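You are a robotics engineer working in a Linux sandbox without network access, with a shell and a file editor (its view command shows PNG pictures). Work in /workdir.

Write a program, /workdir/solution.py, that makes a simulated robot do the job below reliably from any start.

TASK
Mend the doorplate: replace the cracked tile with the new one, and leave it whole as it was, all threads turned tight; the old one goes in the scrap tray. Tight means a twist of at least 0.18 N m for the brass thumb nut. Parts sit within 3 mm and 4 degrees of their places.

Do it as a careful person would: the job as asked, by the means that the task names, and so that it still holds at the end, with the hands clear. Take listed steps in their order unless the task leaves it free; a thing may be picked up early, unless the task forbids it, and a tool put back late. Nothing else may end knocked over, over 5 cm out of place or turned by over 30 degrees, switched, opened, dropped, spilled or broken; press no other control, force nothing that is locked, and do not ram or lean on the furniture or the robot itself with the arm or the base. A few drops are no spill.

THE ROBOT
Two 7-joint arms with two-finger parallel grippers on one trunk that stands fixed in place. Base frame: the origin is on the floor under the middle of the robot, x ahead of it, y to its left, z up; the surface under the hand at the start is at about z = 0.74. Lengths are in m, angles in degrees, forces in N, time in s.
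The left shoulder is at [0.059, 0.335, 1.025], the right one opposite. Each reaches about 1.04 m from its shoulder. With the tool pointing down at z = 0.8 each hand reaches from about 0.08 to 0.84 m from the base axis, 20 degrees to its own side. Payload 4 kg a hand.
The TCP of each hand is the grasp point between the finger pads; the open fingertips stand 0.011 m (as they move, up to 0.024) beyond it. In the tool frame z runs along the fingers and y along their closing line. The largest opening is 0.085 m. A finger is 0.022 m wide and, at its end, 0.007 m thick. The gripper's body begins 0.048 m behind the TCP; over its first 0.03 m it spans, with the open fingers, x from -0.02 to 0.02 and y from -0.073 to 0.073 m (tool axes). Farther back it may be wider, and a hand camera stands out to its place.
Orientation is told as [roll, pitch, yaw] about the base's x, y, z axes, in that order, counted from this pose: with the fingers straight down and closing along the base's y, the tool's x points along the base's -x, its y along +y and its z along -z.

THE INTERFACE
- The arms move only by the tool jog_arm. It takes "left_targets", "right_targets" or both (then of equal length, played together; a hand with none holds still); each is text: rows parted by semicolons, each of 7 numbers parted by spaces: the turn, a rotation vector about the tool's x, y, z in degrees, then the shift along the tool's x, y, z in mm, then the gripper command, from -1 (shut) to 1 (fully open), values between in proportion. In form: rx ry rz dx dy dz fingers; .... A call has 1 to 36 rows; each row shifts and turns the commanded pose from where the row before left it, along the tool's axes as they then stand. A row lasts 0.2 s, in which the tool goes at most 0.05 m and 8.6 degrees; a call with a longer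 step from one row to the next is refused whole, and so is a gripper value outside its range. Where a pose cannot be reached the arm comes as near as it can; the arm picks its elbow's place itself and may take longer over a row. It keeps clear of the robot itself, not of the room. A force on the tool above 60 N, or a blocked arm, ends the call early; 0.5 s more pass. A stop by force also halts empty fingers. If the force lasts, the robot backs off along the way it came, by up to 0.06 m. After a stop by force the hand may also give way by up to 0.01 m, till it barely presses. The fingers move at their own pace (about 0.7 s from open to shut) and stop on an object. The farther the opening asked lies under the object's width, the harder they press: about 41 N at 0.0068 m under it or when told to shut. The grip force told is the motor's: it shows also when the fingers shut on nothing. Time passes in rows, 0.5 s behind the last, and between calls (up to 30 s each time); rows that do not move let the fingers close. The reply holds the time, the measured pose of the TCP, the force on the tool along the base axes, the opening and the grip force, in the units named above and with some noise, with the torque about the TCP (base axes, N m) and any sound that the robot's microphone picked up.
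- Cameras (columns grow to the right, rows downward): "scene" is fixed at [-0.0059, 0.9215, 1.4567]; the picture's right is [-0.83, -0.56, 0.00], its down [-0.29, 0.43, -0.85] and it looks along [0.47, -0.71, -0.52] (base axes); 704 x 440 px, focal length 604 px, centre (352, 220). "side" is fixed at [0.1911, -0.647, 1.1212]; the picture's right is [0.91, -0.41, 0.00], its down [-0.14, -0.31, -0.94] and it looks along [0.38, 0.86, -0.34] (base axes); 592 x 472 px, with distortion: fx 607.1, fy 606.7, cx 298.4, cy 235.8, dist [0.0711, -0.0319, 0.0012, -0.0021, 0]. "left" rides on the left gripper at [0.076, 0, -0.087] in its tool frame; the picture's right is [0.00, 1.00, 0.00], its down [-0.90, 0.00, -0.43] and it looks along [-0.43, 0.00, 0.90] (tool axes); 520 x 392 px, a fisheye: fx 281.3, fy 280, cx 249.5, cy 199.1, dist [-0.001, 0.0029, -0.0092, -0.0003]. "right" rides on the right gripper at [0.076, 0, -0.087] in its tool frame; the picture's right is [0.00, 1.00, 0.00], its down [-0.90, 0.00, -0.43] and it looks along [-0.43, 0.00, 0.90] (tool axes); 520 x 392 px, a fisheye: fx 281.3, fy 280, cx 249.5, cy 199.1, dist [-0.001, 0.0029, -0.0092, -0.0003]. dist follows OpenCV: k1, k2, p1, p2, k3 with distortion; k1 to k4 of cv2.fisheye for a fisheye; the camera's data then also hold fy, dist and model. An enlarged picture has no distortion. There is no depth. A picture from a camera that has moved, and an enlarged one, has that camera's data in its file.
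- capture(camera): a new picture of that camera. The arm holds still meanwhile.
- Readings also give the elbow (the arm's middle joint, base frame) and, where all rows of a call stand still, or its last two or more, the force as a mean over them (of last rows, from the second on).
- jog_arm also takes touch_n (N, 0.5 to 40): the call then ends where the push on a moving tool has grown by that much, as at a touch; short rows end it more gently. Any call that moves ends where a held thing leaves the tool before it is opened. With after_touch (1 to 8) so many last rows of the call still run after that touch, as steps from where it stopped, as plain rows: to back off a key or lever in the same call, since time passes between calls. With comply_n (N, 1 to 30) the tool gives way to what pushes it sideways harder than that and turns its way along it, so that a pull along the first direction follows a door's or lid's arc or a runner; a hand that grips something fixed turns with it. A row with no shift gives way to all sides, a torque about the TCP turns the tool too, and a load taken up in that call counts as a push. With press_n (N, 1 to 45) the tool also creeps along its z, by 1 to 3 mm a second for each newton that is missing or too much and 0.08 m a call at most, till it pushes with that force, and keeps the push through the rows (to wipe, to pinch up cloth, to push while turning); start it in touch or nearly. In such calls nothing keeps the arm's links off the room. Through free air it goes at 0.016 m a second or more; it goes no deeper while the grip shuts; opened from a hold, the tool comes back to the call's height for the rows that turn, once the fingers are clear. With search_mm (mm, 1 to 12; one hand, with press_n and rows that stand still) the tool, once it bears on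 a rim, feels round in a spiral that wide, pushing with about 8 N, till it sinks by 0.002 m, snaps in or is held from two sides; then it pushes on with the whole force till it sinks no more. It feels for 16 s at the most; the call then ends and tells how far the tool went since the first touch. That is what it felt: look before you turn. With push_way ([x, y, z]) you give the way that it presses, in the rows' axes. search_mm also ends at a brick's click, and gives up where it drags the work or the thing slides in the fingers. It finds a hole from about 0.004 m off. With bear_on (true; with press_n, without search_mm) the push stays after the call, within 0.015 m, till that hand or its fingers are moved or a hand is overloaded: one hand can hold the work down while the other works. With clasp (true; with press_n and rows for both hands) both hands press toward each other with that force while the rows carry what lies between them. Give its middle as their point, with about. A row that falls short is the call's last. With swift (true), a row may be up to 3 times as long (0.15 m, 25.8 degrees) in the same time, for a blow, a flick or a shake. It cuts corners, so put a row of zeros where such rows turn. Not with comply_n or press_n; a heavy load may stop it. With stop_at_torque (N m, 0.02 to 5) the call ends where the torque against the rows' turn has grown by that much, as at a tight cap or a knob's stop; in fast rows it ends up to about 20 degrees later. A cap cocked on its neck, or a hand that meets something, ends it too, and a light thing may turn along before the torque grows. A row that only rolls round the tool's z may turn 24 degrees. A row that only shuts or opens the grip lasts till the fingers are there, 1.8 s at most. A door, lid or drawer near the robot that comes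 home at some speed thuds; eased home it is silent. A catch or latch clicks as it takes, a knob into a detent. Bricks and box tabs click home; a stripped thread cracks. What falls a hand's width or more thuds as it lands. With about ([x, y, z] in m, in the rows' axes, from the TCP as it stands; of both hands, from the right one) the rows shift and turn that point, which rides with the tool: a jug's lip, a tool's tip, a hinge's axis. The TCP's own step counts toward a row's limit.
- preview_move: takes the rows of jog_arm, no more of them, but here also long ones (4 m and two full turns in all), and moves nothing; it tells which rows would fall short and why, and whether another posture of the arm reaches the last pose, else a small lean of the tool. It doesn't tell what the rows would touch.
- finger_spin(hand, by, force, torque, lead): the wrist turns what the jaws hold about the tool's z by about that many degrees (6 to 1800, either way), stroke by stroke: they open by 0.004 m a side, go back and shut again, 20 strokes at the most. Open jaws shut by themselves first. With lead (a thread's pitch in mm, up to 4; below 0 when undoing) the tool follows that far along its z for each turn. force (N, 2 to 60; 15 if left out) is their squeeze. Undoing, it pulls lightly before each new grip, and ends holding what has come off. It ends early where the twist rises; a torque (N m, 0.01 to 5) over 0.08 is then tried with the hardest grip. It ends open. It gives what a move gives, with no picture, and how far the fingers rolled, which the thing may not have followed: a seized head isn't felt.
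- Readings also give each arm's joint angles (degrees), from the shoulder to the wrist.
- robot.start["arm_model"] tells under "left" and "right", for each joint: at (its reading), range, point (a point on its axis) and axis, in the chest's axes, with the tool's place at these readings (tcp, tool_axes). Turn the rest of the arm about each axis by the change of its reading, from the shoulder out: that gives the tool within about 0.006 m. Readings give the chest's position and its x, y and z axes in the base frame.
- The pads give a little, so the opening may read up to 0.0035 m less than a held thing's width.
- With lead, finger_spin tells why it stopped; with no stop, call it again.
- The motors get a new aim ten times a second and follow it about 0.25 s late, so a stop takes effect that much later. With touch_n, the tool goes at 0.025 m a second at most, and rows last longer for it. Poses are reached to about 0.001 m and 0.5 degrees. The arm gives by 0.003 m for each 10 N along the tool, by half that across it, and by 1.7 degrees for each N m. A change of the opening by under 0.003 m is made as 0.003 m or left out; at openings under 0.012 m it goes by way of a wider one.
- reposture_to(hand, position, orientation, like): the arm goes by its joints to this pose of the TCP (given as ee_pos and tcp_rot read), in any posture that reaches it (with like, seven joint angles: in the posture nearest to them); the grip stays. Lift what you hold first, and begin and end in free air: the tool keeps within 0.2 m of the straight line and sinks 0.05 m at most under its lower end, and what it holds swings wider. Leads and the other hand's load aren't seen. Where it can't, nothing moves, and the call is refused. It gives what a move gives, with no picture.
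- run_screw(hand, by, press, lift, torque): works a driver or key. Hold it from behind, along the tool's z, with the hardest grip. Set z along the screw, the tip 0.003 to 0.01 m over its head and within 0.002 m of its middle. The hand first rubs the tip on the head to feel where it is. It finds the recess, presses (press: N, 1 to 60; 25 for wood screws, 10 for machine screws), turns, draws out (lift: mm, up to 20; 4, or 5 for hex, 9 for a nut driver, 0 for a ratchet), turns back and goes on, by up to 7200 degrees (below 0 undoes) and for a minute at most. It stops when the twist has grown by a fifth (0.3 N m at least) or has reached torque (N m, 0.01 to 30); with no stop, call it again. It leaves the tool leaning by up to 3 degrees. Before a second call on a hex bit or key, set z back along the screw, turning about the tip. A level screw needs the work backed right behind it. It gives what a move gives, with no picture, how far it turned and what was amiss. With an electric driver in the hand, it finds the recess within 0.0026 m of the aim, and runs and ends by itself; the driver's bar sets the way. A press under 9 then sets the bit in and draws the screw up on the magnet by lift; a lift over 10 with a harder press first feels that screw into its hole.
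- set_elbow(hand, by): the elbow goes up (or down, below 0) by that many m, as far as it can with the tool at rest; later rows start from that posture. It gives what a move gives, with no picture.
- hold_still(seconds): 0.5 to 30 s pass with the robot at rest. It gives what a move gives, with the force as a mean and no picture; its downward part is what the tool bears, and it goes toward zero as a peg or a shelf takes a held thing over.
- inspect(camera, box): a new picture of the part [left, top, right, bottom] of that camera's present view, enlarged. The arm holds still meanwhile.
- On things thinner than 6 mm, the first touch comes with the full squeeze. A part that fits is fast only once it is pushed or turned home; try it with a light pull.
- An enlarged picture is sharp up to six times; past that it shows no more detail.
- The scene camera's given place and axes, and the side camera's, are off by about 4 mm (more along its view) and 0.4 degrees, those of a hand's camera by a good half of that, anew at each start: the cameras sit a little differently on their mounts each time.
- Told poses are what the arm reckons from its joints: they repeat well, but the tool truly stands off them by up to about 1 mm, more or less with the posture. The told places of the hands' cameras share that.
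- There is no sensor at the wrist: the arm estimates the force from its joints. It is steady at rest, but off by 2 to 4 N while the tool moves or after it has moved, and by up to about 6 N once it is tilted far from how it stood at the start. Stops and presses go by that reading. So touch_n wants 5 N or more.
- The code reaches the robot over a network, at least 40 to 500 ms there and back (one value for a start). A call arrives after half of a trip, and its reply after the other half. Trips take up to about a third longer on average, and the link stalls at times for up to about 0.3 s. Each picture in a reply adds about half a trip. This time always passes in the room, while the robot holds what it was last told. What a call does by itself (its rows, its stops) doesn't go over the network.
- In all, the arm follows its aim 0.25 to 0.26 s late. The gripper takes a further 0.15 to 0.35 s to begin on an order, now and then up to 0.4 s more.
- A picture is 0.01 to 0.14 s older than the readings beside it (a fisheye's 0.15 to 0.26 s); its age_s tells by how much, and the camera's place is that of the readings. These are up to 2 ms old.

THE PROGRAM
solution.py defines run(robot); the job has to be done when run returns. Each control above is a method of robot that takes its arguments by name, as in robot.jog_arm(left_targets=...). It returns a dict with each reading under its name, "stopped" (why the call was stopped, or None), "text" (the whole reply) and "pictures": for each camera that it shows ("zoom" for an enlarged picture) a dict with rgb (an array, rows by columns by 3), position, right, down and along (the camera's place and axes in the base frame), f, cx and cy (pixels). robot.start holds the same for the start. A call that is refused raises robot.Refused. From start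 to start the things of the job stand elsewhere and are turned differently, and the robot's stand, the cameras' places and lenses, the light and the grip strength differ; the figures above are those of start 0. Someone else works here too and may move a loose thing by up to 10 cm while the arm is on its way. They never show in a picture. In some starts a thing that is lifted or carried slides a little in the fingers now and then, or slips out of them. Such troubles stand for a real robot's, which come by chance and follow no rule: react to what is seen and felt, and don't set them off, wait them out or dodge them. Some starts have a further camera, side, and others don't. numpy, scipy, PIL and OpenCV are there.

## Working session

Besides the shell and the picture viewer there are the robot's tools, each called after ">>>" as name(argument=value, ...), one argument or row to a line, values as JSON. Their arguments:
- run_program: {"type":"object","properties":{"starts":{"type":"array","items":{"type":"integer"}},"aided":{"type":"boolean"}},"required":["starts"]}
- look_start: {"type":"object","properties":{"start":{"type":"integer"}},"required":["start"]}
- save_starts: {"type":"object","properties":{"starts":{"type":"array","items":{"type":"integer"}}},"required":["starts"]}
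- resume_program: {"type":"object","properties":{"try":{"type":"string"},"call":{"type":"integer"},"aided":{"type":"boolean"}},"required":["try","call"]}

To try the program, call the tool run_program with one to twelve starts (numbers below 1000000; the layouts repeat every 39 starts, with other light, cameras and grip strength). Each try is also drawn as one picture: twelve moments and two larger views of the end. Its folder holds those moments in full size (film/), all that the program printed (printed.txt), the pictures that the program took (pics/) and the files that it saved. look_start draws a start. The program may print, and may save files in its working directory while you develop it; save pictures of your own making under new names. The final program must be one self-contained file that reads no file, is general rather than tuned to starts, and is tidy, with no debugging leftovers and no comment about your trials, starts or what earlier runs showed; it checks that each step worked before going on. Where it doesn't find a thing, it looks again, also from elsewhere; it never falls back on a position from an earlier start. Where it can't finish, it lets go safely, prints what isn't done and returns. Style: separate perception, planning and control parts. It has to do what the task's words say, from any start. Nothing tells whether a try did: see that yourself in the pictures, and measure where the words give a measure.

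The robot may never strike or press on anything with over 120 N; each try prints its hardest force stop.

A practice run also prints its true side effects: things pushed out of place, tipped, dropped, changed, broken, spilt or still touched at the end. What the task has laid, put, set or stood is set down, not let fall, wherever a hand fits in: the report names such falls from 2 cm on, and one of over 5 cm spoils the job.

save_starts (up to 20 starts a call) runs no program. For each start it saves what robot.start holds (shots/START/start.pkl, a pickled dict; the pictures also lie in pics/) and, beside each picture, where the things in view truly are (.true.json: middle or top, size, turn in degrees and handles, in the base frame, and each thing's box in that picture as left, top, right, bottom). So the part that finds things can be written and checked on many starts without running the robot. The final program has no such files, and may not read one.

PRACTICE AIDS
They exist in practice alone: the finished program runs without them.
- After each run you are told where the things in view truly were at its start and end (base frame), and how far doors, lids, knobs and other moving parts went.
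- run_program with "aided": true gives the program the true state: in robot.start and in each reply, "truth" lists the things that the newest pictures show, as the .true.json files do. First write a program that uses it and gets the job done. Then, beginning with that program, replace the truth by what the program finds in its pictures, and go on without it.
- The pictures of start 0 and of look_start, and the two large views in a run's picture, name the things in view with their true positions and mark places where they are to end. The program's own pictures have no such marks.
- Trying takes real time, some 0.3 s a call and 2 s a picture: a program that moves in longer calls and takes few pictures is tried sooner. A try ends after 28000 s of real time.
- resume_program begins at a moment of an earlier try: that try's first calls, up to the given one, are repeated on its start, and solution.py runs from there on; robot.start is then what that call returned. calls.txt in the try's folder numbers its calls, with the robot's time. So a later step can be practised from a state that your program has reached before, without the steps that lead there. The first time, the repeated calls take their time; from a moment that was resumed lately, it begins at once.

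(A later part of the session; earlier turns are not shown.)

```bash
cd /workdir; cat src/30_planning.py src/40_control.py
```

```text
# ======================================================================================
# Planning
# ======================================================================================

SIDES = {'right': -1, 'left': 1}
WRIST = 0.31                # from the TCP back to the wrist
ARM_LENGTH = 0.728          # from the shoulder to the wrist, with the elbow not quite straight
UPRIGHT_REACH = 0.695       # from the shoulder to where an upright hand can both look and work
ROLL_RANGE = 180            # how far the hand turns to either side of its middle yaw
LOOK_HEIGHT = 0.055         # how far over a grasp the hand takes its last look
CARRY_HEIGHT = 0.054        # of a carried part over the table: just clear of the nuts


def shoulder(side):
    return np.array([0.059, 0.335 * SIDES[side], 1.025])


def reaches(side, pose):
    return np.linalg.norm(transform(pose, (0, 0, WRIST)) - shoulder(side)) <= ARM_LENGTH


def span(side, points):
    """The level distance from the shoulder to points."""
    return np.linalg.norm(np.asarray(points)[..., :2] - shoulder(side)[:2], axis=-1)


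def middle_yaw(side, position):
    """The hand's yaw at this place with its last joint in the middle of its range."""
    return bearing(position - shoulder(side)) + 180 * SIDES[side]


def twist_of(side, pose):
    return abs(nearest(yaw_of(pose) - middle_yaw(side, pose[:3, 3]), 0))


def backed_off(pose, distance):
    return pose @ pose_at((0, 0, distance))


def within_reach(side, pose):
    """The hand pose, drawn towards the shoulder if need be."""
    while not reaches(side, pose):
        pose = moved(pose, (*(-0.005 * heading(bearing(pose[:3, 3] - shoulder(side)))), 0))
    return pose


@dataclass
class Grasp:
    """A way to hold a part."""
    width: float
    hand: np.ndarray        # the hand's pose in the part's frame
    spare: float = 0.0      # how much wider the part is between pads that meet it askew
    plain: bool = True      # upright and across the part, as it has to be held to be fitted


def plain_grasp(part, turn=0):
    return Grasp(part.size[1], pose_at((0, 0, part.tips + finger_reach(part.size[1])), turn))


def leaning_grasp(part, turn, lean, skew=0):
    """A grasp for a part beyond upright reach: one corner of each pad dips beside it."""
    width = part.size[0 if turn % 180 else 1]
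    corner = pose_at((0, 0, 2.5 * MM), turn + skew) @ pose_at(tilt=(0, lean))
    hand = corner @ pose_at((-FINGER_WIDTH / 2, 0, finger_reach(width)))
    return Grasp(width, hand, 0.6 * MM * abs(skew) * bool(part.symmetry), False)


def choose_grasp(sides, part, pose, goal=None):
    """The side of the hand that takes the part most easily, and its grasp. Earlier sides are preferred."""
    def twist(side, grasp):
        return max(twist_of(side, place @ grasp.hand) for place in (pose, pose if goal is None else goal))

    choices = [(side, grasp) for side in sides
               for grasp in sorted((plain_grasp(part, turn) for turn in (0, 180)), key=partial(twist, side))]
    if part is not FRAME:
        choices += [(side, leaning_grasp(part, turn, lean, skew)) for skew in (0, 10, -10, 20, -20)
                    for lean in range(10, 61, 5) for side in sides for turn in (0, 90, 180, 270)]
    for side, grasp in choices:
        hand = pose @ grasp.hand
        if reaches(side, backed_off(hand, LOOK_HEIGHT)) and reaches(side, raised(hand, CARRY_HEIGHT)):
            return side, grasp
    raise Trouble(f'the {part.name} lies out of reach')


class Table:
    """Where the table is bare, as several views agree on it."""

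    def __init__(self, views, plate):
        self.grid = Grid(plate[:2, 3], 0.42, 3 * MM)
        self.z = plate[2, 3]
        bare, seen = np.sum([bare_table(view, self.grid, plate) for view in views], axis=0)
        self.free = (bare > 0.5 * seen) | (self.grid.distance_from(PLATE, plate) < 0.025)

    def strike_out(self, part, pose):
        self.free &= self.grid.distance_from(part, pose) > 0.02

    def spot(self, part, near, sides, others, yaws, room=0.025, works=((0, 0, 0),)):
        """The pose nearest to `near` that leaves room around the part and lets the hands reach its `works` points."""
        headroom = ndimage.distance_transform_edt(self.free) * self.grid.cell
        free = self.free.copy()
        for other, pose in others:
            free &= self.grid.distance_from(other, pose) > 0
        best, best_cost = None, np.inf
        for yaw in yaws:
            turn = pose_at(yaw=yaw)
            stamp = Grid((0, 0), max(part.size) / 2 + 2 * room, self.grid.cell).distance_from(part, turn) <= room
            fits = cv2.erode(free.astype(np.uint8), stamp.astype(np.uint8), borderValue=0) > 0
            for side in sides:
                for point in transform(turn, works):
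                    distance = span(side, self.grid.xy + point[:2])
                    fits &= (distance < UPRIGHT_REACH - 0.015) & (distance > 0.3)
            cost = np.linalg.norm(self.grid.xy - near[:2, 3], axis=-1) + 3 * np.maximum(0.1 - headroom, 0)
            cost = np.where(fits, cost + abs(yaw - yaws[0]) * 0.5 * MM, np.inf)
            if cost.min() < best_cost:
                cell = np.unravel_index(np.argmin(cost), cost.shape)
                best, best_cost = pose_at([*self.grid.xy[cell], self.z], yaw), cost.min()
        if best is None:
            raise Trouble(f'there is no free place for the {part.name}')
        return best


# ======================================================================================
# Control
# ======================================================================================

TOOL_AXES = np.diag([-1.0, 1.0, -1.0])      # the robot's tool axes in the hand's frame
SQUEEZE = 8 * MM                            # shutting this far under a part's width gives the full grip


class Hand:
    """One arm with its gripper and camera."""

    def __init__(self, robot, side):
        self.robot, self.side = robot, side
        self.reading = robot.start
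        self.start = self.pose
        self.aim = self.pose                # the pose that the rows have led to
        self.yaw = self.measured_yaw()      # of the aim, counted without wrapping
        self.opening = FULL_OPENING
        self.camera = Camera(robot.start['pictures'][side])
        self.camera_place = np.linalg.inv(self.pose) @ self.camera.told
        self.calibrated = False
        self.part = None                    # what it holds, by which grasp, and that part's pose in the hand
        self.grasp = None
        self.hold = None
        self.last_held = None               # where a part was when it slipped

    @property
    def pose(self):
        pose = pose_at(self.reading[f'{self.side}_ee_pos'])
        pose[:3, :3] = Rotation.from_euler('xyz', self.reading[f'{self.side}_tcp_rot'], degrees=True).as_matrix()
        return pose

    @property
    def width(self):
        return self.reading[f'{self.side}_grip_width']

    @property
    def torque(self):
        """The torque on the hand about the vertical."""
        return self.reading[f'{self.side}_ft_torque'][2]

    @property
    def part_pose(self):
        return self.pose @ self.hold

    def wait(self):
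        self.reading = self.robot.hold_still(seconds=0.5)

    def look(self, points=None, hidden=()):
        """A view of the points, enlarged; without points, the whole view."""
        self.wait()
        self.camera.told = self.pose @ self.camera_place
        picture = take_picture(self.robot, self.side, self.camera, points)
        return View(picture, self.camera.mount, [*gripper_solids(self.pose, self.width), *hidden])

    def row_to(self, pose):
        """The row that takes the aim to the pose, as exactly as the robot reads it."""
        step = np.linalg.inv(self.aim) @ pose
        turn = np.round(Rotation.from_matrix(step[:3, :3]).as_rotvec(degrees=True), 1)
        return self.row(turn, np.round(step[:3, 3] / MM, 1))

    def row(self, turn=(0, 0, 0), shift_mm=(0, 0, 0)):
        self.aim = self.aim @ moved(np.eye(4), np.multiply(shift_mm, MM), turn)
        numbers = [*TOOL_AXES @ turn, *TOOL_AXES @ shift_mm]
        return ' '.join(f'{number:.1f}' for number in numbers) + f' {2 * self.opening / FULL_OPENING - 1:.3f}'

    def send(self, rows, **stops):
        """Plays the rows and returns whether one of the given stops ended them early."""
        stopped = None
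        while rows and not stopped:
            self.reading = self.robot.jog_arm(**{f'{self.side}_targets': ';'.join(rows[:36])}, **stops)
            rows, stopped = rows[36:], self.reading['stopped']
        if stopped:
            self.take_stock(stopped, expected=bool(stops))
        self.check_hold()
        return bool(stopped)

    def take_stock(self, stopped, expected):
        """After a stop, the robot goes on from where the hand stands."""
        self.aim = self.pose
        self.yaw = self.measured_yaw()
        if not expected:
            self.wait()
            self.check_hold()
            raise Blocked(f'the {self.side} hand was stopped: {stopped}')

    def measured_yaw(self):
        roll = SIDES[self.side] * self.reading[f'{self.side}_joint angles'][6]
        return nearest(yaw_of(self.pose), middle_yaw(self.side, self.pose[:3, 3]) - roll)

    def check_hold(self):
        if self.part and self.width < self.grasp.width - 5 * MM:
            part, self.part, self.last_held = self.part, None, self.part_pose
            raise Slipped(f'the {part.name} slipped out of the fingers')

    def move(self, goal, step=40 * MM, **stops):
        """Goes to the goal in a straight line, turning whichever way the wrist allows."""
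        middle = middle_yaw(self.side, goal[:3, 3])
        yaw = nearest(yaw_of(goal), self.yaw)
        if abs(yaw - middle) > ROLL_RANGE + (15 if abs(yaw - self.yaw) < 15 else 0):
            yaw = nearest(yaw, middle)
        start = np.array([*self.aim[:3, 3], self.yaw, *tilt_of(self.aim)])
        change = np.array([*goal[:3, 3], yaw, *tilt_of(goal)]) - start
        count = int(max(np.linalg.norm(change[:3]) / step, np.linalg.norm(change[3:]) / 8)) + 1
        ways = [start + change * (k + 1) / count for k in range(count)]
        self.yaw = yaw
        return self.send([self.row_to(pose_at(way[:3], way[3], way[4:])) for way in ways], **stops)

    def go(self, goal, step=40 * MM):
        """Moves through free air and checks that the hand got there."""
        self.move(goal, step)
        miss = np.linalg.norm(self.pose[:3, 3] - goal[:3, 3])
        if miss > 1.5 * MM:
            self.wait()
            self.aim[:3, 3] = self.pose[:3, 3]
            self.move(goal, step)
            if np.linalg.norm(self.pose[:3, 3] - goal[:3, 3]) > 8 * MM:
                raise Blocked(f'the {self.side} hand cannot reach its goal')

    def travel(self, goal, height):
        """Goes up, over and down to the goal, with the TCP no lower than `height` on the way."""
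        for pose in (self.aim, goal):
            if pose[2, 3] < height - 3 * MM and gap(self.aim, goal) > 10 * MM:
                self.go(raised(pose, height - pose[2, 3]))
        self.go(goal)

    def feel(self, goal):
        """Creeps towards the goal till the hand touches something; returns how far short it stopped."""
        self.move(goal, 2 * MM, touch_n=5)
        return self.pose[2, 3] - goal[2, 3]

    def lower_to(self, goal, beyond=6 * MM):
        """Feels for something to stand on at the goal; returns how far over the goal the hand stopped."""
        return self.feel(raised(goal, -beyond)) - beyond

    def wiggle(self, radius):
        """Leans lightly on what it touches and circles once, so that a chamfer can take hold."""
        centre = raised(self.aim, -1 * MM)
        turns = [moved(centre, (*radius * heading(angle), 0)) for angle in range(0, 405, 45)]
        self.send([self.row_to(pose) for pose in [centre, *turns, centre]])

    def roll(self, angle, rise=0.0, step=23.0, opening=None):
        """Turns about the fingers' axis, rising evenly; with `opening`, the fingers go there first."""
        rows = []
        if opening:
            self.opening = opening
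            rows.append(self.row())
        count = int(max(abs(angle) / step, abs(rise) / (2 * MM))) + 1
        turns, rises = (np.diff(np.round(np.linspace(0, total, count + 1), 1)) for total in (angle, rise / MM))
        self.yaw += angle
        self.send(rows + [self.row((0, 0, turn), (0, 0, up)) for turn, up in zip(turns, rises)])

    def set_opening(self, opening):
        self.opening = min(opening, FULL_OPENING)
        self.send([self.row()])

    def shut_on(self, part, grasp):
        self.set_opening(grasp.width - SQUEEZE)
        if not -4.5 * MM < self.width - grasp.width < 2.5 * MM + grasp.spare:
            raise Slipped(f'the fingers did not get hold of the {part.name}')
        self.part, self.grasp, self.hold = part, grasp, np.linalg.inv(grasp.hand)

    def let_go(self, room=14 * MM):
        self.part = None
        self.set_opening(self.width + room)

    def rest(self):
        """Draws the hand up and back, out of the other one's way."""
        place = shoulder(self.side) + (0.25, 0, -0.03)
        twist = np.clip(self.yaw - middle_yaw(self.side, self.aim[:3, 3]), -160, 160)
        self.go(within_reach(self.side, raised(self.aim, max(TABLE_Z + 0.16 - self.aim[2, 3], 0))))
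        self.go(pose_at(place, middle_yaw(self.side, place) + twist))


def take_picture(robot, name, camera, points=None):
    if points is None:
        return robot.capture(camera=name)['pictures'][name]
    return robot.inspect(camera=name, box=camera.box_around(points))['pictures']['zoom']


NUT_OPENING = 35 * MM
NUT_SHUT = NUT.size[1] - SQUEEZE
FIRM_PRESS = 5.5 * MM       # the arm gives this much under the push that keeps the loose plate from turning
TIGHT = 0.25                # N m: the twist asked for, with a margin for the arm's coarse sense of torque


def stroke_end(hand, way):
    """The yaw near one end of the wrist's range at which the pads meet the nut's flats as they do now."""
    return nearest(hand.yaw, middle_yaw(hand.side, hand.aim[:3, 3]) + 160 * way, NUT_FLATS)


def wind(hand, yaw, height):
    """Turns the open fingers round the nut to a new yaw and height."""
    hand.roll(yaw - hand.yaw, height - hand.aim[2, 3], opening=NUT_OPENING)


def grip_nut(hand, press=0.0):
    """Shuts the fingers on two flats of the nut and leans on it."""
    hand.set_opening(NUT_SHUT)
    if hand.width > NUT.size[1]:
        inward = np.sign(middle_yaw(hand.side, hand.aim[:3, 3]) - hand.yaw)
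        wind(hand, hand.yaw + inward * NUT_FLATS / 2, hand.aim[2, 3])
        hand.set_opening(NUT_SHUT)
    if hand.width < NUT.size[1] - 5 * MM:
        raise Slipped('the thumb nut is not between the fingers')
    if press:
        hand.send([hand.row(shift_mm=(0, 0, -press / MM))])


def turn_nut(hand, angle, step=23.0):
    """Turns the gripped nut along its thread."""
    hand.roll(angle, angle / 360 * THREAD_PITCH, step)


def unscrew(hand, height, done, wanted):
    """Turns the nut on from `done` to `wanted` degrees off its seat, at which the TCP has the given height."""
    while done < wanted:
        wind(hand, stroke_end(hand, -1), height + min(done / 360, THREAD_TURNS) * THREAD_PITCH)
        grip_nut(hand)
        angle = min(stroke_end(hand, 1) - hand.yaw, wanted - done)
        turn_nut(hand, angle)
        done += round(angle)


def screw_down(hand, height):
    """Turns the nut down from the start of its thread; returns the twist reached, 0 if it never gets tight.

    Torque can only be read at rest, so the last part of the way is gone in small steps.
    """
    to_go, idle = THREAD_TURNS * 360, []
    while to_go > -3 * 360:
        far = to_go > 120
        wind(hand, stroke_end(hand, 1), height + max(to_go, 0) / 360 * THREAD_PITCH)
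        grip_nut(hand, 1.5 * MM if far else FIRM_PRESS)
        start, end = hand.yaw, stroke_end(hand, -1)
        if far:
            turn_nut(hand, -min(start - end, to_go - 75))
            idle.append(hand.torque)
        else:
            twist = tighten(hand, end, idle)
            if twist:
                return twist
        to_go -= start - hand.yaw
    return 0


def tighten(hand, end, idle):
    """Steps on to the yaw `end`, or till the nut is tight. `idle` gathers the torques read while it ran free.

    Single readings scatter, so only a very high one, or three high ones in a row, count.
    """
    twists = np.zeros(3)
    while True:
        taking = twists[1:].max() > 0.6 * TIGHT
        if hand.yaw < end - 15 * taking + 1:
            return 0
        turn_nut(hand, -5 if taking else -min(15, hand.yaw - end), 8)
        twists = np.append(twists[1:], hand.torque - np.median(idle))
        if twists[2] > 1.8 * TIGHT or (twists[0] > 0.8 * TIGHT and twists[1:].mean() > TIGHT):
            return twists[1:].max()
        if twists[2] < TIGHT:
            idle.append(hand.torque)
```

```bash
cd /workdir; sed -n 1,290p src/50_job.py
```

```text
# ======================================================================================
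# The job
# ======================================================================================

WORK_AREA = (0.6, -0.05), 0.55      # the middle and the radius of what the hands can reach
ASIDE = {NUT: (0.02, 0), FRAME: (0, 0.045)}     # how far along the hand's axes a part is held off, to bare its seat


class Bench:
    """What is known of the things on the table, and the ways of looking that keep it up to date."""

    def __init__(self, robot):
        self.robot = robot
        self.hands = {side: Hand(robot, side) for side in SIDES}
        self.cameras = {name: Camera(picture) for name, picture in robot.start['pictures'].items() if name not in SIDES}
        self.active = None
        self.z = TABLE_Z
        self.table = None
        self.plate = None
        self.plate_home = None
        self.plate_shape = PLATE
        self.things = {}            # what lies loose on the table: name -> (part, pose)

    def use(self, hand):
        """Gives the bench to this hand."""
        if self.active is not hand:
            for other in self.hands.values():
                if other is not hand:
                    other.rest()
            self.active = hand
        if not hand.calibrated and self.table:
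            self.calibrate(hand)

    def travel(self, hand, goal):
        height = self.z + 0.085
        if hand.part:
            height = self.z + CARRY_HEIGHT + hand.pose[2, 3] - hand.part_pose[2, 3]
        hand.travel(goal, height)

    def look(self, name, points=None, hidden=()):
        """A view from the named camera, with the given solids and whatever its hand holds masked out."""
        if name in self.cameras:
            return View(take_picture(self.robot, name, self.cameras[name], points), hidden=hidden)
        hand = self.hands[name]
        return hand.look(points, [*hidden, hand.part.hull(hand.part_pose, 2 * MM)] if hand.part else hidden)

    def viewpoints(self, hand, pose, height):
        """Takes the hand over the pose and yields at three yaws, so that no glare spoils every view."""
        place = within_reach(hand.side, pose_at([*pose[:2, 3], self.z + height]))[:3, 3]
        way = 1 if hand.yaw < middle_yaw(hand.side, hand.aim[:3, 3]) else -1
        for turn in (-120, 0, 120):
            self.travel(hand, pose_at(place, middle_yaw(hand.side, place) + way * turn))
            yield

    def is_it(self, view, part, pose):
        """Tells the part from pictures of it, from its twin and from a nut that is already on its stud."""
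        if pose is None or not -0.012 < pose[2, 3] - self.z < 0.055 or np.linalg.norm(tilt_of(pose)) > 35:
            return False
        if part in (NEW_TILE, OLD_TILE):
            return is_chipped(view, pose) == (part is OLD_TILE)
        return True

    def scan(self, name, part, middle, reach, heights=(0,), twins=()):
        """Looks over an area for the part, then at the likely places enlarged."""
        whole = self.look(name, hidden=twins)
        found = [hit for height in heights for hit in match(whole, part, [*middle, self.z + height], reach)]
        for score, guess in sorted(found, key=lambda hit: -hit[0])[:4]:
            if score > 0.28:
                view = self.look(name, part.hull(guess, 0.02), twins)
                pose = measure(view, part, guess)
                if self.is_it(view, part, pose):
                    return pose
        return None

    def search(self, part, heights=(0,), twins=()):
        """Finds the part anywhere on the table: with every camera as it stands, then with the hands elsewhere."""
        def sweeps():
            yield from ('right', *self.cameras, 'left')
            for hand in self.hands.values():
                if self.active in (None, hand) or not self.active.part:
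                    self.use(hand)
                    for x, y in ((0.45, 0.05), (0.5, 0.3)):
                        for _ in self.viewpoints(hand, pose_at((x, y * SIDES[hand.side], 0)), 0.29):
                            yield hand.side
                    hand.rest()
            yield from self.cameras

        for name in sweeps():
            pose = self.scan(name, part, *WORK_AREA, heights, twins)
            if pose is not None:
                return pose
        raise Trouble(f'the {part.name} is nowhere to be seen')

    def locate(self, hand, part, guess, play=None, twins=()):
        """The part's pose: where it should be, else near there from other sides, else anywhere."""
        view = self.look(hand.side, part.hull(guess, 0.015), twins)
        pose = measure(view, part, guess, play)
        if self.is_it(view, part, pose):
            return pose
        heights = (0, BACK_TOP, NUT_SEAT) if part.tips else (0,)
        for _ in self.viewpoints(hand, guess, 0.15):
            pose = self.scan(hand.side, part, guess[:2, 3], 0.2, heights, twins)
            if pose is not None:
                break
        else:
            pose = self.search(part, heights, twins)
            self.use(hand)
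        return turned_like(part, pose, guess)

    def see_plate(self, hand):
        pose = self.locate(hand, self.plate_shape, self.plate)
        self.plate = pose_at([*pose[:2, 3], self.z], yaw_of(pose))

    def approach_plate(self, hand, hover):
        """Brings the hand to a pose in the plate's frame and sees that the plate is still there."""
        self.use(hand)
        for _ in range(3):
            before = self.plate
            self.travel(hand, within_reach(hand.side, before @ hover))
            self.see_plate(hand)
            if not differs(before, self.plate):
                return
            self.plate_home = self.plate @ np.linalg.inv(before) @ self.plate_home
        raise Trouble('the doorplate does not stay put')

    def calibrate(self, hand):
        """Finds how the hand's camera sits, from views of the plate from three sides; returns the views."""
        for _ in range(3):
            views = [hand.look() for _ in self.viewpoints(hand, self.plate, 0.13)]
            play = LYING if self.table else (*LYING[:2], 5 * MM, *LYING[3:])
            found = fit(views, self.plate_shape, self.plate, play, 8 * MM, calibrate=True)
            if found.support > SURE:
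                hand.camera.mount, hand.calibrated = found.mount, True
                self.plate = pose_at([*found.pose[:2, 3], self.z], yaw_of(found.pose))
                return views
            self.see_plate(hand)
        raise Trouble(f'the {hand.side} camera gives no steady view of the doorplate')

    def free_spot(self, part, near, sides, yaws, **needs):
        others = list(self.things.values())
        if part is not PLATE:
            others.append((PLATE, self.plate))
        return self.table.spot(part, near, sides, others, yaws, **needs)


def differs(a, b, distance=8 * MM, angle=8):
    change = np.linalg.inv(a) @ b
    return np.linalg.norm(change[:3, 3]) > distance or Rotation.from_matrix(change[:3, :3]).magnitude() > np.radians(angle)


class Job:
    """The steps of the repair. Each one looks first and checks its result."""

    def __init__(self, robot):
        self.bench = Bench(robot)
        self.hand = None            # the hand that works at the plate
        self.pocket = None          # the seat of the seven, in the plate's frame
        self.done_up = set(STUDS_X)     # the studs that bear a tight nut

    def steps(self):
        nuts = list(zip(('left', 'right'), STUDS_X))
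        return [('finding the things', self.survey),
                ('measuring the doorplate', self.study_plate),
                *[(f'taking off the {name} nut', partial(self.take_off_nut, x)) for name, x in nuts],
                ('taking off the frame', self.take_off_frame),
                ('putting the cracked tile in the scrap tray', self.scrap_old_tile),
                ('fitting the new tile', self.fit_new_tile),
                ('fitting the frame', self.fit_frame),
                *[(f'doing up the {name} nut', partial(self.fit_nut, x)) for name, x in nuts],
                ('leaving the doorplate where it lay', self.put_plate_back)]

    # ---- finding ---------------------------------------------------------------------

    def survey(self):
        bench = self.bench
        plate = bench.search(PLATE)
        bench.plate = pose_at([*plate[:2, 3], bench.z], yaw_of(plate))
        bench.things[TRAY.name] = TRAY, bench.search(TRAY)
        bench.things[NEW_TILE.name] = NEW_TILE, bench.search(NEW_TILE, (8 * MM,), [BACK.hull(plate)])
        spans = {side: span(side, plate[:3, 3]) for side in SIDES}
        self.hand = bench.hands['right' if spans['right'] < UPRIGHT_REACH else min(spans, key=spans.get)]

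    def study_plate(self):
        """Calibrates the camera, feels how high the plate lies, reads its digits and maps the table."""
        bench, hand = self.bench, self.hand
        wide = [View(bench.robot.start['pictures'][side], hidden=gripper_solids(other.start, FULL_OPENING))
                for side, other in bench.hands.items()]
        bench.use(hand)
        views = bench.calibrate(hand)
        self.feel_height()
        found = fit(views, PLATE, bench.plate, (*LYING[:2], 0.1 * MM, 0.03, 0.03, 5), 8 * MM, calibrate=True)
        hand.camera.mount = found.mount
        views = [view.mounted(found.mount) for view in views]
        bench.plate, x = find_seven(views, pose_at([*found.pose[:2, 3], bench.z], yaw_of(found.pose)))
        bench.plate_home = bench.plate
        bench.table = Table(views + wide, bench.plate)
        self.pocket = pose_at((x, 0, POCKET_FLOOR))

    def feel_height(self):
        """Sets the fingertips on the plate's back, on both sides of the frame."""
        bench, hand = self.bench, self.hand
        hand.set_opening(0.075)
        touch = self.easiest(pose_at((0, 0, BACK_TOP + finger_reach(0.075))))
        goal = bench.plate @ touch
        if not reaches(hand.side, raised(goal, LOOK_HEIGHT)):
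            return
        bench.travel(hand, raised(goal, 0.035))
        error = hand.lower_to(goal, 10 * MM)
        hand.go(raised(goal, LOOK_HEIGHT))
        if abs(error) < 8 * MM:
            bench.z += error
            bench.plate = raised(bench.plate, error)

    def easiest(self, local):
        """Of a hand pose in the plate's frame and the same turned by half, the one that twists the wrist less."""
        return min((local, local @ pose_at(yaw=180)), key=lambda pose: twist_of(self.hand.side, self.bench.plate @ pose))

    # ---- picking and placing -----------------------------------------------------------

    def handle(self, hand, part, pose, deliver, goal=None):
        """Picks the part up and calls `deliver`, which returns None when done and else where the part now lies.

        A part that has moved, or has slipped, is looked for again. One that this hand cannot take
        upright is first brought to a free place where it can.
        """
        bench = self.bench
        for _ in range(10):
            user = hand
            try:
                if not hand.part:
                    side, grasp = choose_grasp(sorted(SIDES, key=lambda side: side != hand.side), part, pose, goal)
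                    user, guess = bench.hands[side], pose
                    pose = self.look_before_grasp(user, part, guess, grasp)
                    if differs(guess, pose):
                        continue
                    self.grip(user, part, pose, grasp)
                    self.lift(user)
                pose = deliver() if user is hand and user.grasp.plain else self.park(user, [hand.side])
                if pose is None:
                    return
            except Slipped as slip:
                print(f'{slip}; looking for it again')
                if user.last_held is not None:
                    pose = pose_at([*user.last_held[:2, 3], bench.z], yaw_of(user.last_held))
                self.withdraw(user)
        raise Trouble(f'the {part.name} could not be brought to its place')

    def look_before_grasp(self, hand, part, guess, grasp):
        bench = self.bench
        bench.use(hand)
        hand.opening = min(grasp.width + grasp.spare + 0.016, FULL_OPENING)
        bench.travel(hand, backed_off(guess @ grasp.hand, LOOK_HEIGHT))
        pose = bench.locate(hand, part, guess, twins=self.twins(part))
        tilt = tilt_of(pose) if np.linalg.norm(tilt_of(pose)) > 3 else (0, 0)
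        return pose_at([*pose[:2, 3], max(pose[2, 3], bench.z)], yaw_of(pose), tilt)

    def twins(self, part):
        """Solids that cover the things that look like the part."""
        bench = self.bench
        fitted = [bench.plate @ pose_at((x, 0, NUT_SEAT)) for x in self.done_up if part is NUT]
        return [part.hull(pose) for pose in fitted + [pose for other, pose in bench.things.values() if other is part]]

    def reach_down(self, hand, part, goal):
        hand.last_held = None
        self.bench.travel(hand, backed_off(goal, 0.03))
        if hand.feel(goal) > 2.5 * MM:
            raise Slipped(f'the fingers met something on their way down to the {part.name}')

    def grip(self, hand, part, pose, grasp):
        self.reach_down(hand, part, pose @ grasp.hand)
        hand.shut_on(part, grasp)

    def lift(self, hand):
        height = max(self.bench.z + CARRY_HEIGHT - hand.part_pose[2, 3], 0.015)
        hand.go(raised(hand.aim, height), 6 * MM)

    def withdraw(self, hand):
        """Opens the fingers and draws them back."""
        if hand.part or hand.opening < hand.width + 4 * MM:
            hand.let_go()
        hand.go(backed_off(hand.aim, 0.02), 10 * MM)
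        hand.go(within_reach(hand.side, raised(hand.aim, max(self.bench.z + 0.09 - hand.aim[2, 3], 0.02))))

    def carry_over(self, hand, place):
        self.bench.travel(hand, raised(place, self.bench.z + CARRY_HEIGHT - place[2, 3]) @ np.linalg.inv(hand.hold))

    def see_hold(self, hand, points=()):
        """Measures how the part lies in the fingers; returns the view, which shows the points too."""
        view = hand.look(np.vstack([hand.part.hull(hand.part_pose, 4 * MM), *points]))
        pose = measure(view, hand.part, hand.part_pose, HELD, least=LIKELY)
```

```bash
cd /workdir; sed -n 290,560p src/50_job.py; cat dev/debug.py build.sh
```

```text
        pose = measure(view, hand.part, hand.part_pose, HELD, least=LIKELY)
        if pose is not None:
            hand.hold = np.linalg.inv(hand.pose) @ pose
        view.hide(hand.part.hull(hand.part_pose, 1 * MM))
        return view

    def set_down(self, hand, place):
        """Lowers the held part till it stands; lets go only if that is at the height of the place."""
        self.carry_over(hand, place)
        self.see_hold(hand)
        goal = place @ np.linalg.inv(hand.hold)
        hand.go(raised(goal, 0.035))
        if abs(hand.lower_to(goal)) > 3 * MM:
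            self.lift(hand)
            return False
        self.withdraw(hand)
        return True

    def park(self, hand, sides=()):
        """Sets the held part down on bare table that the given hands reach too; returns its pose."""
        bench, part = self.bench, hand.part
        for _ in range(4):
            yaws = yaw_of(hand.part_pose) + (np.array([0, 15, -15, 30, -30, 45, -45, 60, -60, 90]) if part is FRAME else [0])
            spot = bench.free_spot(part, hand.part_pose, [hand.side, *sides], yaws, room=0.03 if hand.grasp.plain else 0.08)
            if part is not FRAME:
                limit = 150 if hand.grasp.plain else 0
                twist = hand.yaw - middle_yaw(hand.side, spot[:3, 3])
                spot = spot @ pose_at(yaw=np.clip(twist, -limit, limit) - twist)
            if self.set_down(hand, spot):
                return spot
            bench.table.strike_out(part, spot)
        raise Trouble(f'the {part.name} finds no firm place on the table')

    def put_aside(self, name):
        """Parks the held part and sees that it lies there."""
        part = self.hand.part
        self.bench.things[name] = part, self.bench.locate(self.hand, part, self.park(self.hand), twins=self.twins(part))

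    def fit_in(self, seat, entry):
        """Lowers the held part into its seat on the plate, which it enters `entry` higher up."""
        bench, hand = self.bench, self.hand
        for nudge in ((0, 0), (0, 0), (0, 0), (0.6, 0), (-0.6, 0), (0, 0.6), (0, -0.6), (1.1, 0), (-1.1, 0)):
            goal = self.take_aim(seat) @ pose_at([*np.multiply(nudge, MM), 0]) @ np.linalg.inv(hand.hold)
            hand.go(raised(goal, entry + 10 * MM))
            hand.go(raised(goal, entry + 3 * MM), 3 * MM)
            short = hand.lower_to(goal)
            if short > entry / 2 and hand.part is NUT:
                hand.wiggle(0.7 * MM)
                short = hand.lower_to(goal)
            if abs(short) < min(entry / 2, 4 * MM):
                return
            self.lift(hand)
        raise Trouble(f'the {hand.part.name} does not go into its place')

    def take_aim(self, seat):
        """Holds the part by its seat and measures both in one picture; returns the seat's pose."""
        bench, hand = self.bench, self.hand
        for _ in range(3):
            before = bench.plate
            aside = (before @ seat @ np.linalg.inv(hand.hold))[:3, :2] @ ASIDE.get(hand.part, (0, 0))
            self.carry_over(hand, moved(before @ seat, aside))
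            nearby = transform(moved(hand.pose, -aside), box((-0.11, 0), (-0.056, 0.056), (0,)))
            nearby[:, 2] = bench.z + BACK_TOP
            view = self.see_hold(hand, [nearby])
            found = fit([view], bench.plate_shape, before, KNOWN)
            if found.support > 0.5:
                bench.plate = pose_at([*found.pose[:2, 3], bench.z], yaw_of(found.pose))
                break
            bench.see_plate(hand)
            if not differs(before, bench.plate):
                return bench.plate @ seat
            bench.plate_home = bench.plate @ np.linalg.inv(before) @ bench.plate_home
        else:
            raise Trouble('the doorplate does not stay put')
        plate = pose_at((found.pose @ seat)[:3, 3], yaw_of(found.pose)) @ pose_at(-seat[:3, 3])
        if hand.part is NUT:
            tip = fit([view], STUD_TIP, plate @ pose_at((seat[0, 3], 0, STUD_TOP)), (1 * MM, 1 * MM, 0.01 * MM, 0.01, 0.01, 0.01), 1.5 * MM)
            if tip.support > SURE:
                plate = tip.pose @ pose_at((-seat[0, 3], 0, -STUD_TOP))
        return plate @ seat

    def misplaced(self, part, seat):
        """Looks at a part that was let go in its seat; returns None if it lies right, else its pose."""
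        bench, hand = self.bench, self.hand
        bench.see_plate(hand)
        pose = bench.locate(hand, part, bench.plate @ seat, (*LYING[:2], 3 * MM, 3, 3, 5), self.twins(part))
        return pose if differs(bench.plate @ seat, pose, 2.5 * MM, 3) else None

    def slide_plate(self, goal):
        """Draws the plate over the table by its frame."""
        bench, hand = self.bench, self.hand
        seat = pose_at((0, 0, FRAME_SEAT))
        local = self.easiest(seat @ plain_grasp(FRAME).hand)
        hand.opening = 0.075
        bench.approach_plate(hand, backed_off(local, LOOK_HEIGHT))
        self.grip(hand, FRAME, bench.plate @ seat, Grasp(FRAME.size[1], np.linalg.inv(seat) @ local))
        goal = goal()
        hand.go(goal @ local, 8 * MM)
        bench.plate = goal
        self.withdraw(hand)
        bench.see_plate(hand)

    # ---- the steps ---------------------------------------------------------------------

    def draw_plate_near(self):
        bench, side = self.bench, self.hand.side
        studs = [(x, 0, 0) for x in STUDS_X]
        if span(side, transform(bench.plate, studs)).max() > UPRIGHT_REACH + 0.01:
            self.slide_plate(lambda: bench.free_spot(PLATE, bench.plate, [side], [yaw_of(bench.plate)], works=studs))

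    def nut_grip(self, x):
        """The hand's pose at the tight nut, in the plate's frame."""
        return pose_at((x, 0, NUT_SEAT)) @ plain_grasp(NUT).hand

    def take_off_nut(self, x):
        hand = self.hand
        seat = self.loosen_nut(x)
        self.done_up.remove(x)
        with suppress(Slipped):
            self.free_nut(x, seat)
        self.handle(hand, NUT, hand.pose @ np.linalg.inv(plain_grasp(NUT).hand), partial(self.put_aside, x))

    def loosen_nut(self, x):
        """Breaks the nut loose, pressing harder if the plate turns along; returns the hand's pose at the nut."""
        bench, hand = self.bench, self.hand
        press = FIRM_PRESS
        for _ in range(4):
            self.draw_plate_near()
            position = (bench.plate @ self.nut_grip(x))[:3, 3]
            start = nearest(yaw_of(bench.plate), middle_yaw(hand.side, position) - 160, NUT_FLATS)
            local = self.nut_grip(x) @ pose_at(yaw=start - yaw_of(bench.plate))
            hand.opening = NUT_OPENING + 5 * MM
            bench.approach_plate(hand, backed_off(local, LOOK_HEIGHT))
            seat = bench.plate @ local
            with suppress(Slipped):
                self.reach_down(hand, NUT, seat)
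                grip_nut(hand, press)
                turn_nut(hand, 30, 5)
                wind(hand, hand.yaw, seat[2, 3])
                plate = measure(bench.look(hand.side), PLATE, bench.plate, reach=0.08)
                if plate is None or not differs(bench.plate, plate, 0.03, 15):
                    return seat
                bench.plate = plate
                press += FIRM_PRESS / 2
            self.withdraw(hand)
        raise Trouble('the thumb nut does not come loose')

    def free_nut(self, x, seat):
        """Undoes the loose nut and lifts it off its stud, unless the plate comes up with it."""
        bench, hand = self.bench, self.hand
        done = 30
        for wanted in 360 * (THREAD_TURNS + np.array([0.75, 2, 4])):
            unscrew(hand, seat[2, 3], done, wanted)
            hand.shut_on(NUT, plain_grasp(NUT))
            hand.go(raised(hand.aim, 0.015), 4 * MM)
            plate = measure(bench.look(hand.side), PLATE, bench.plate, LOOSE)
            if plate is None or transform(plate, (x, 0, 0))[2] < bench.z + 5 * MM:
                return
            hand.go(raised(hand.aim, -0.015), 4 * MM)
            hand.let_go()
            done = wanted
        raise Trouble('the thumb nut does not come off its stud')

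    def take_off_frame(self):
        bench, seat = self.bench, pose_at((0, 0, FRAME_SEAT))
        bench.approach_plate(self.hand, backed_off(self.easiest(seat @ plain_grasp(FRAME).hand), LOOK_HEIGHT))
        self.handle(self.hand, FRAME, bench.plate @ seat, partial(self.put_aside, FRAME.name))
        bench.plate_shape = BARE_PLATE

    def scrap_old_tile(self):
        bench = self.bench
        bench.approach_plate(self.hand, backed_off(self.easiest(self.pocket @ plain_grasp(OLD_TILE).hand), LOOK_HEIGHT))
        tray = bench.things[TRAY.name][1]
        hand = self.hand
        if span(hand.side, tray[:3, 3]) > UPRIGHT_REACH - 0.03:
            hand = bench.hands[min(SIDES, key=lambda side: span(side, tray[:3, 3]))]

        def deliver():
            for _ in range(3):
                guess = bench.things[TRAY.name][1]
                twist = hand.yaw - middle_yaw(hand.side, guess[:3, 3])
                yaw = yaw_of(hand.part_pose) + np.clip(twist, -150, 150) - twist
                self.carry_over(hand, pose_at([*guess[:2, 3], bench.z], yaw))
                tray = bench.locate(hand, TRAY, pose_at([*guess[:2, 3], bench.z], yaw_of(guess)))
                bench.things[TRAY.name] = TRAY, tray
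                place = pose_at([*tray[:2, 3], bench.z + TRAY_FLOOR], yaw)
                if gap(guess, tray) < 0.02 and self.set_down(hand, place):
                    pose = bench.locate(hand, OLD_TILE, place)
                    return pose if differs(place, pose, 0.025, 30) else None
            raise Trouble('the cracked tile does not come to rest in the scrap tray')

        self.handle(hand, OLD_TILE, bench.plate @ self.pocket, deliver)

    def fit_part(self, part, seat, entry):
        def deliver():
            self.fit_in(seat, entry)
            self.withdraw(self.hand)
            self.bench.plate_shape = PLATE if part is FRAME else BARE_PLATE
            return self.misplaced(part, seat)

        self.handle(self.hand, part, self.bench.things.pop(part.name)[1], deliver, self.bench.plate @ seat)

    def fit_new_tile(self):
        self.fit_part(NEW_TILE, self.pocket, BACK_TOP - POCKET_FLOOR)

    def fit_frame(self):
        self.fit_part(FRAME, pose_at((0, 0, FRAME_SEAT)), STUD_TOP - FRAME_SEAT)

    def fit_nut(self, x):
        bench, hand = self.bench, self.hand
        thread_start = NUT_SEAT + THREAD_TURNS * THREAD_PITCH

        def deliver():
            local = self.easiest(self.nut_grip(x))
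            self.fit_in(pose_at((x, 0, thread_start), yaw_of(local @ hand.hold)), STUD_TOP - thread_start)
            centre = hand.part_pose[:2, 3]
            hand.let_go(NUT_OPENING - hand.width)
            hand.go(pose_at([*centre, hand.pose[2, 3]], hand.yaw))
            twist = screw_down(hand, (bench.plate @ local)[2, 3])
            self.withdraw(hand)
            pose = self.misplaced(NUT, pose_at((x, 0, NUT_SEAT)))
            if pose is None and twist:
                print(f'The thumb nut is done up with {twist:.2f} N m.')
                return None
            raise Trouble('the thumb nut does not get tight on its seat')

        self.draw_plate_near()
        self.handle(hand, NUT, bench.things.pop(x)[1], deliver)
        self.done_up.add(x)

    def put_plate_back(self):
        bench = self.bench
        for _ in range(2):
            if differs(bench.plate_home, bench.plate, 1.5 * MM, 1.5):
                self.slide_plate(lambda: bench.plate_home)

    def finish(self):
        """Sets down whatever is still held and takes the hands away."""
        for hand in self.bench.hands.values():
            with suppress(Trouble, self.bench.robot.Refused):
                if hand.part and hand.part_pose[2, 3] > self.bench.z + STUD_TOP:
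                    self.park(hand)
            with suppress(Trouble, self.bench.robot.Refused):
                if hand.part:
                    hand.feel(raised(hand.aim, self.bench.z - hand.part_pose[2, 3]))
                if hand.aim[2, 3] < self.bench.z + 0.08:
                    self.withdraw(hand)
            with suppress(Trouble, self.bench.robot.Refused):
                hand.rest()


def run(robot):
    job = Job(robot)
    steps = job.steps()
    try:
        while steps:
            steps[0][1]()
            steps.pop(0)
        print('The doorplate is mended.')
    except (Trouble, robot.Refused) as trouble:
        print(f'Stopped because {trouble}. Not done: ' + ', '.join(name for name, _ in steps) + '.')
    job.finish()


# ---------------- development logging (not part of the final file) ----------------
import pickle, traceback, time as _time
np.set_printoptions(precision=1, suppress=True, linewidth=200)
_LOG = open('log.txt', 'w', buffering=1)
_S = {'t': 0, 'calls': 0, 'pics': [], 'depth': 0}
def _p(*a): print('%6.1f c%d' % (_S['t'], _S['calls']), *a, file=_LOG)
def _d(p): return 'None' if p is None else '%s y%.1f t%s' % (p[:3, 3] * 1000, yaw_of(p), tilt_of(p))
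class _Robot:
    def __init__(s, r): s.r = r; s.start = r.start; s.Refused = r.Refused
    def __getattr__(s, n):
        def f(**k):
            try: out = getattr(s.r, n)(**k)
            except s.r.Refused as e: _p('REFUSED', n, k, e); raise
            _S['calls'] += 1; _S['t'] = out.get('time_s', _S['t'])
            if out.get('stopped') and 'as much as was asked' not in out['stopped']: _p('   stopped:', out['stopped'][:200])
            for key in out:
                if 'sound' in key or 'heard' in key: _p('   SOUND', key, out[key])
            return out
        return f
def _wrap(owner, name, say):
    old = getattr(owner, name) if owner else globals()[name]
    def new(*a, **k):
        out = old(*a, **k); text = say(out, *a, **k)
        if text: _p(text)
        return out
    setattr(owner, name, new) if owner else globals().__setitem__(name, new)
_wrap(None, 'fit', lambda o, views, part, guess, *a, **k: '      fit %s %.2f %s d%s' % (part.name, o.support, _d(o.pose), (o.pose[:3, 3] - guess[:3, 3]) * 1000) + (' mount %s' % _d(o.mount) if k.get('calibrate') else ''))
_wrap(None, 'measure', lambda o, view, part, *a, **k: '    MEASURE FAILED %s' % part.name if o is None else None)
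_wrap(None, 'match', lambda o, view, part, c, reach, *a, **k: reach > 0.02 and '      match %s r%.2f %s' % (part.name, reach, ' '.join('%.2f%s' % (s, p[:2, 3] * 1000) for s, p in o)))
_wrap(None, 'choose_grasp', lambda o, *a, **k: None if o[1].plain else '    grasp %s spare %d %s' % (o[0], o[1].spare * 1000, _d(o[1].hand)))
_wrap(Hand, 'feel', lambda o, h, goal: '  feel %s short %.1f xy%s F%s w%.1f %s' % (h.side, o * 1000, (h.pose[:2, 3] - goal[:2, 3]) * 1000, np.array(h.reading[h.side + '_ft_force']), h.width * 1000, 'touch' if h.reading['stopped'] else ''))
_wrap(Hand, 'shut_on', lambda o, h, part, g: '  shut %s w%.1f f%.0f %s' % (part.name, h.width * 1000, h.reading[h.side + '_gripper_force'], _d(h.pose)))
_wrap(Hand, 'wiggle', lambda o, h, r: '  WIGGLE z%.1f' % (h.pose[2, 3] * 1000))
_wrap(None, 'turn_nut', lambda o, h, angle, *a, **k: '  turn %.0f yaw %.0f w%.1f z%.1f F%s T%.2f j7 %.0f' % (angle, h.yaw, h.width * 1000, h.pose[2, 3] * 1000, np.array(h.reading[h.side + '_ft_force']), h.torque, h.reading[h.side + '_joint angles'][6]))
_wrap(Job, 'see_hold', lambda o, j, h, *a: '  hold %s' % _d(h.hold))
_wrap(Job, 'park', lambda o, j, h, *a: '  parked %s' % _d(o))
_wrap(Job, 'feel_height', lambda o, j: '  level %.1f' % (j.bench.z * 1000))
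_wrap(Job, 'slide_plate', lambda o, j, g: '  SLID to %s' % _d(j.bench.plate))
_steps = Job.steps
def _logged(job):
    def one(name, step):
        def f():
            _p('==', name, _d(job.bench.plate))
            pickle.dump({'bench': {k: v for k, v in vars(job.bench).items() if k in ('z', 'plate', 'plate_home')}, 'things': {k: (p.name, q) for k, (p, q) in job.bench.things.items()}}, open('state_%03d.pkl' % _S['calls'], 'wb'))
            try: step()
            except Exception: _p(traceback.format_exc()); raise
            if name.startswith('measuring'): cv2.imwrite('table.png', job.bench.table.free[::-1, ::-1].astype('u1') * 255)
        return name, f
    return [one(*s) for s in _steps(job)]
Job.steps = _logged
_run = run
def run(robot):
    t = _time.time(); _run(_Robot(robot)); _p('end'); print('sim %.0f s, real %.0f s' % (_S['t'], _time.time() - t))
#!/bin/bash
# build.sh [final]: joins the parts; without "final" the development logging is added
cd /workdir; cat src/[0-9]*.py > dev/sol.py
if [ "$1" = final ]; then cp dev/sol.py solution.py; else cat dev/sol.py dev/debug.py > solution.py; fi
python3 -m pyflakes dev/sol.py 2>/dev/null
```

```bash
cd /workdir; cat dev/t11.py; cat dev/cam.py; cat dev/ed.py; ls dev runs
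```

```text
# replays measure() on recorded pictures: run call part x y z yaw
import sys,re,time; sys.path.insert(0,'/workdir/dev')
import sol; from sol import *; from cam import load; from pix import pics
np.set_printoptions(precision=1,suppress=True)
def d(p,part): 
    if p is None: return 'None'
    f=part.footing(p); return 'mid %s low %.1f up%s foot y%.0f t%s'%(transform(p,part.middle)*1000,part.lowest(p)*1000,p[:3,2]*10,yaw_of(f),tilt_of(f))
def mount_of(run):
    m=[l for l in open(f'/workdir/runs/{run}/log.txt') if ' mount ' in l][1].split(' mount ')[1]
    v=[float(x) for x in re.findall(r'-?\d+\.?\d*',m)]; return pose_at(np.array(v[:3])*MM,v[3],v[4:6])
def draw(v,part,pose,size=380):
    walls=part.tumbled if part.tumbled and pose[2,2]<0.6 else part.outlines
    e=find_edges(v,walls,pose,0.6*MM); m=np.abs(e.misfit(v,pose)); px=v.project(transform(pose,e.points))
    k=size/max(v.rgb.shape[:2]); im=cv2.resize(v.rgb[...,::-1].astype('u1'),None,fx=k,fy=k,interpolation=cv2.INTER_CUBIC)
    noise=np.hypot(part.slack,0.3*e.scale)
    for p,w,dd in zip(px,e.weight,m):
        c=(0,0,255) if w==0 else (255,0,255) if dd>3*noise else (0,255,255) if w<0.7 else (0,255,0)
        cv2.circle(im,(int((p[0]+.5)*k),int((p[1]+.5)*k)),1,c,-1)
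    out=np.zeros((size,size,3),'u1'); out[:im.shape[0],:im.shape[1]]=im; return out
LOG=[]
_fit=sol.fit
def lfit(views,part,guess,*a,**k):
    o=_fit(views,part,guess,*a,**k); LOG.append(o); return o
sol.fit=lfit
def case(file,mount,part,p,y,show=3):
    v=View(load(file),mount); LOG.clear(); t=time.time(); g=pose_at(np.array(p)*MM,y)
    r=measure(v,part,g); print(file[-28:],'%.1fs'%(time.time()-t),d(r,part))
    for o in sorted(LOG,key=lambda o:-o.support)[:show]: print('      %.2f'%o.support,d(o.pose,part))
    return draw(v,part,r if r is not None else max(LOG,key=lambda o:o.support).pose)
if __name__=='__main__':
    run='016_start17'; M=mount_of(run); P=pics(run)
    ims=[case(P[c],M,NUT,p,0,5) for c,p in ((320,(405,29,739.5)),(329,(401,23,739.5)),(336,(401,23,739.5)),(338,(401,23,755.5)))]
    cv2.imwrite('/workdir/pics/m1.png',np.hstack(ims))
import numpy as np, cv2, json, pickle, glob
def project(c,P):
    d=np.asarray(P,float)-np.asarray(c['position'])
    x=d@np.asarray(c['right']); y=d@np.asarray(c['down']); z=d@np.asarray(c['along'])
    m=c.get('model'); fx=c['f']; fy=c.get('fy',fx)
    if m=='fisheye':
        r=np.hypot(x,y); th=np.arctan2(r,z); k=c['dist']; t2=th*th
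        s=th*(1+t2*(k[0]+t2*(k[1]+t2*(k[2]+t2*k[3]))))/np.maximum(r,1e-9); a,b=x*s,y*s; ok=th<1.1
    else:
        ok=z>0.02; z=np.maximum(z,0.02); a,b=x/z,y/z
        if m=='radial':
            k1,k2,p1,p2,k3=c['dist']; r2=a*a+b*b; ok&=r2<0.8; s=1+r2*(k1+r2*(k2+r2*k3))
            a,b=a*s+2*p1*a*b+p2*(r2+2*a*a), b*s+p1*(r2+2*b*b)+2*p2*a*b
    return np.stack([fx*a+c['cx'],fy*b+c['cy']],-1),ok
def ortho(c,z,x0,x1,y0,y1,res):
    X,Y=np.meshgrid(np.arange(x1,x0,-res),np.arange(y1,y0,-res),indexing='ij')
    uv,ok=project(c,np.stack([X,Y,np.full_like(X,z)],-1)); uv[~ok]=-100
    return cv2.remap(c['rgb'],uv[...,0].astype(np.float32),uv[...,1].astype(np.float32),cv2.INTER_LINEAR)
def load(f):
    c=json.load(open(f[:-4]+'.json')); c['rgb']=cv2.imread(f)[...,::-1].copy(); return c
def truth(s):
    th={}
    for f in glob.glob(f'/workdir/shots/{s}/pics/*.true.json'):
        for t in json.load(open(f))['things']:
            if 'centre' in t: th[t['name']]=t
    return th
def sub(f,a,b,n=1):
    s=open(f).read(); assert s.count(a)>=1,(f,a); assert n==0 or s.count(a)==1,('many',f,a); open(f,'w').write(s.replace(a,b))
def between(f,a,b,new):
    s=open(f).read(); i=s.index(a); j=s.index(b,i) if b else len(s); open(f,'w').write(s[:i]+new+s[j:])
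H='src/00_head.py';P='src/10_parts.py'; Q='src/20_perception.py'; L='src/30_planning.py'; C='src/40_control.py'; J='src/50_job.py'; D='dev/debug.py'
dev:
cam.py
ctl.py
debug.py
ed.py
laystat.py
meas1.py
pix.py
probe_base.py
sol.py
t1.py
t10.py
t11.py
t2.py
t3.py
t4.py
t5.py
t6.py
t7.py
t8.py
t9.py

runs:
003_start0
004_start0
005_start0
006_start0
007_start0
008_start0
009_start0
010_start0
011_start0
012_start0
013_start0
014_start0
014_start13
014_start2
014_start21
014_start3
014_start9
015_start0
016_start1
016_start17
016_start3
016_start30
017_start43
017_start44
017_start45
017_start46
017_start47
017_start49
017_start58
017_start63
017_start64
017_start66
017_start73
017_start77
018_start64
```

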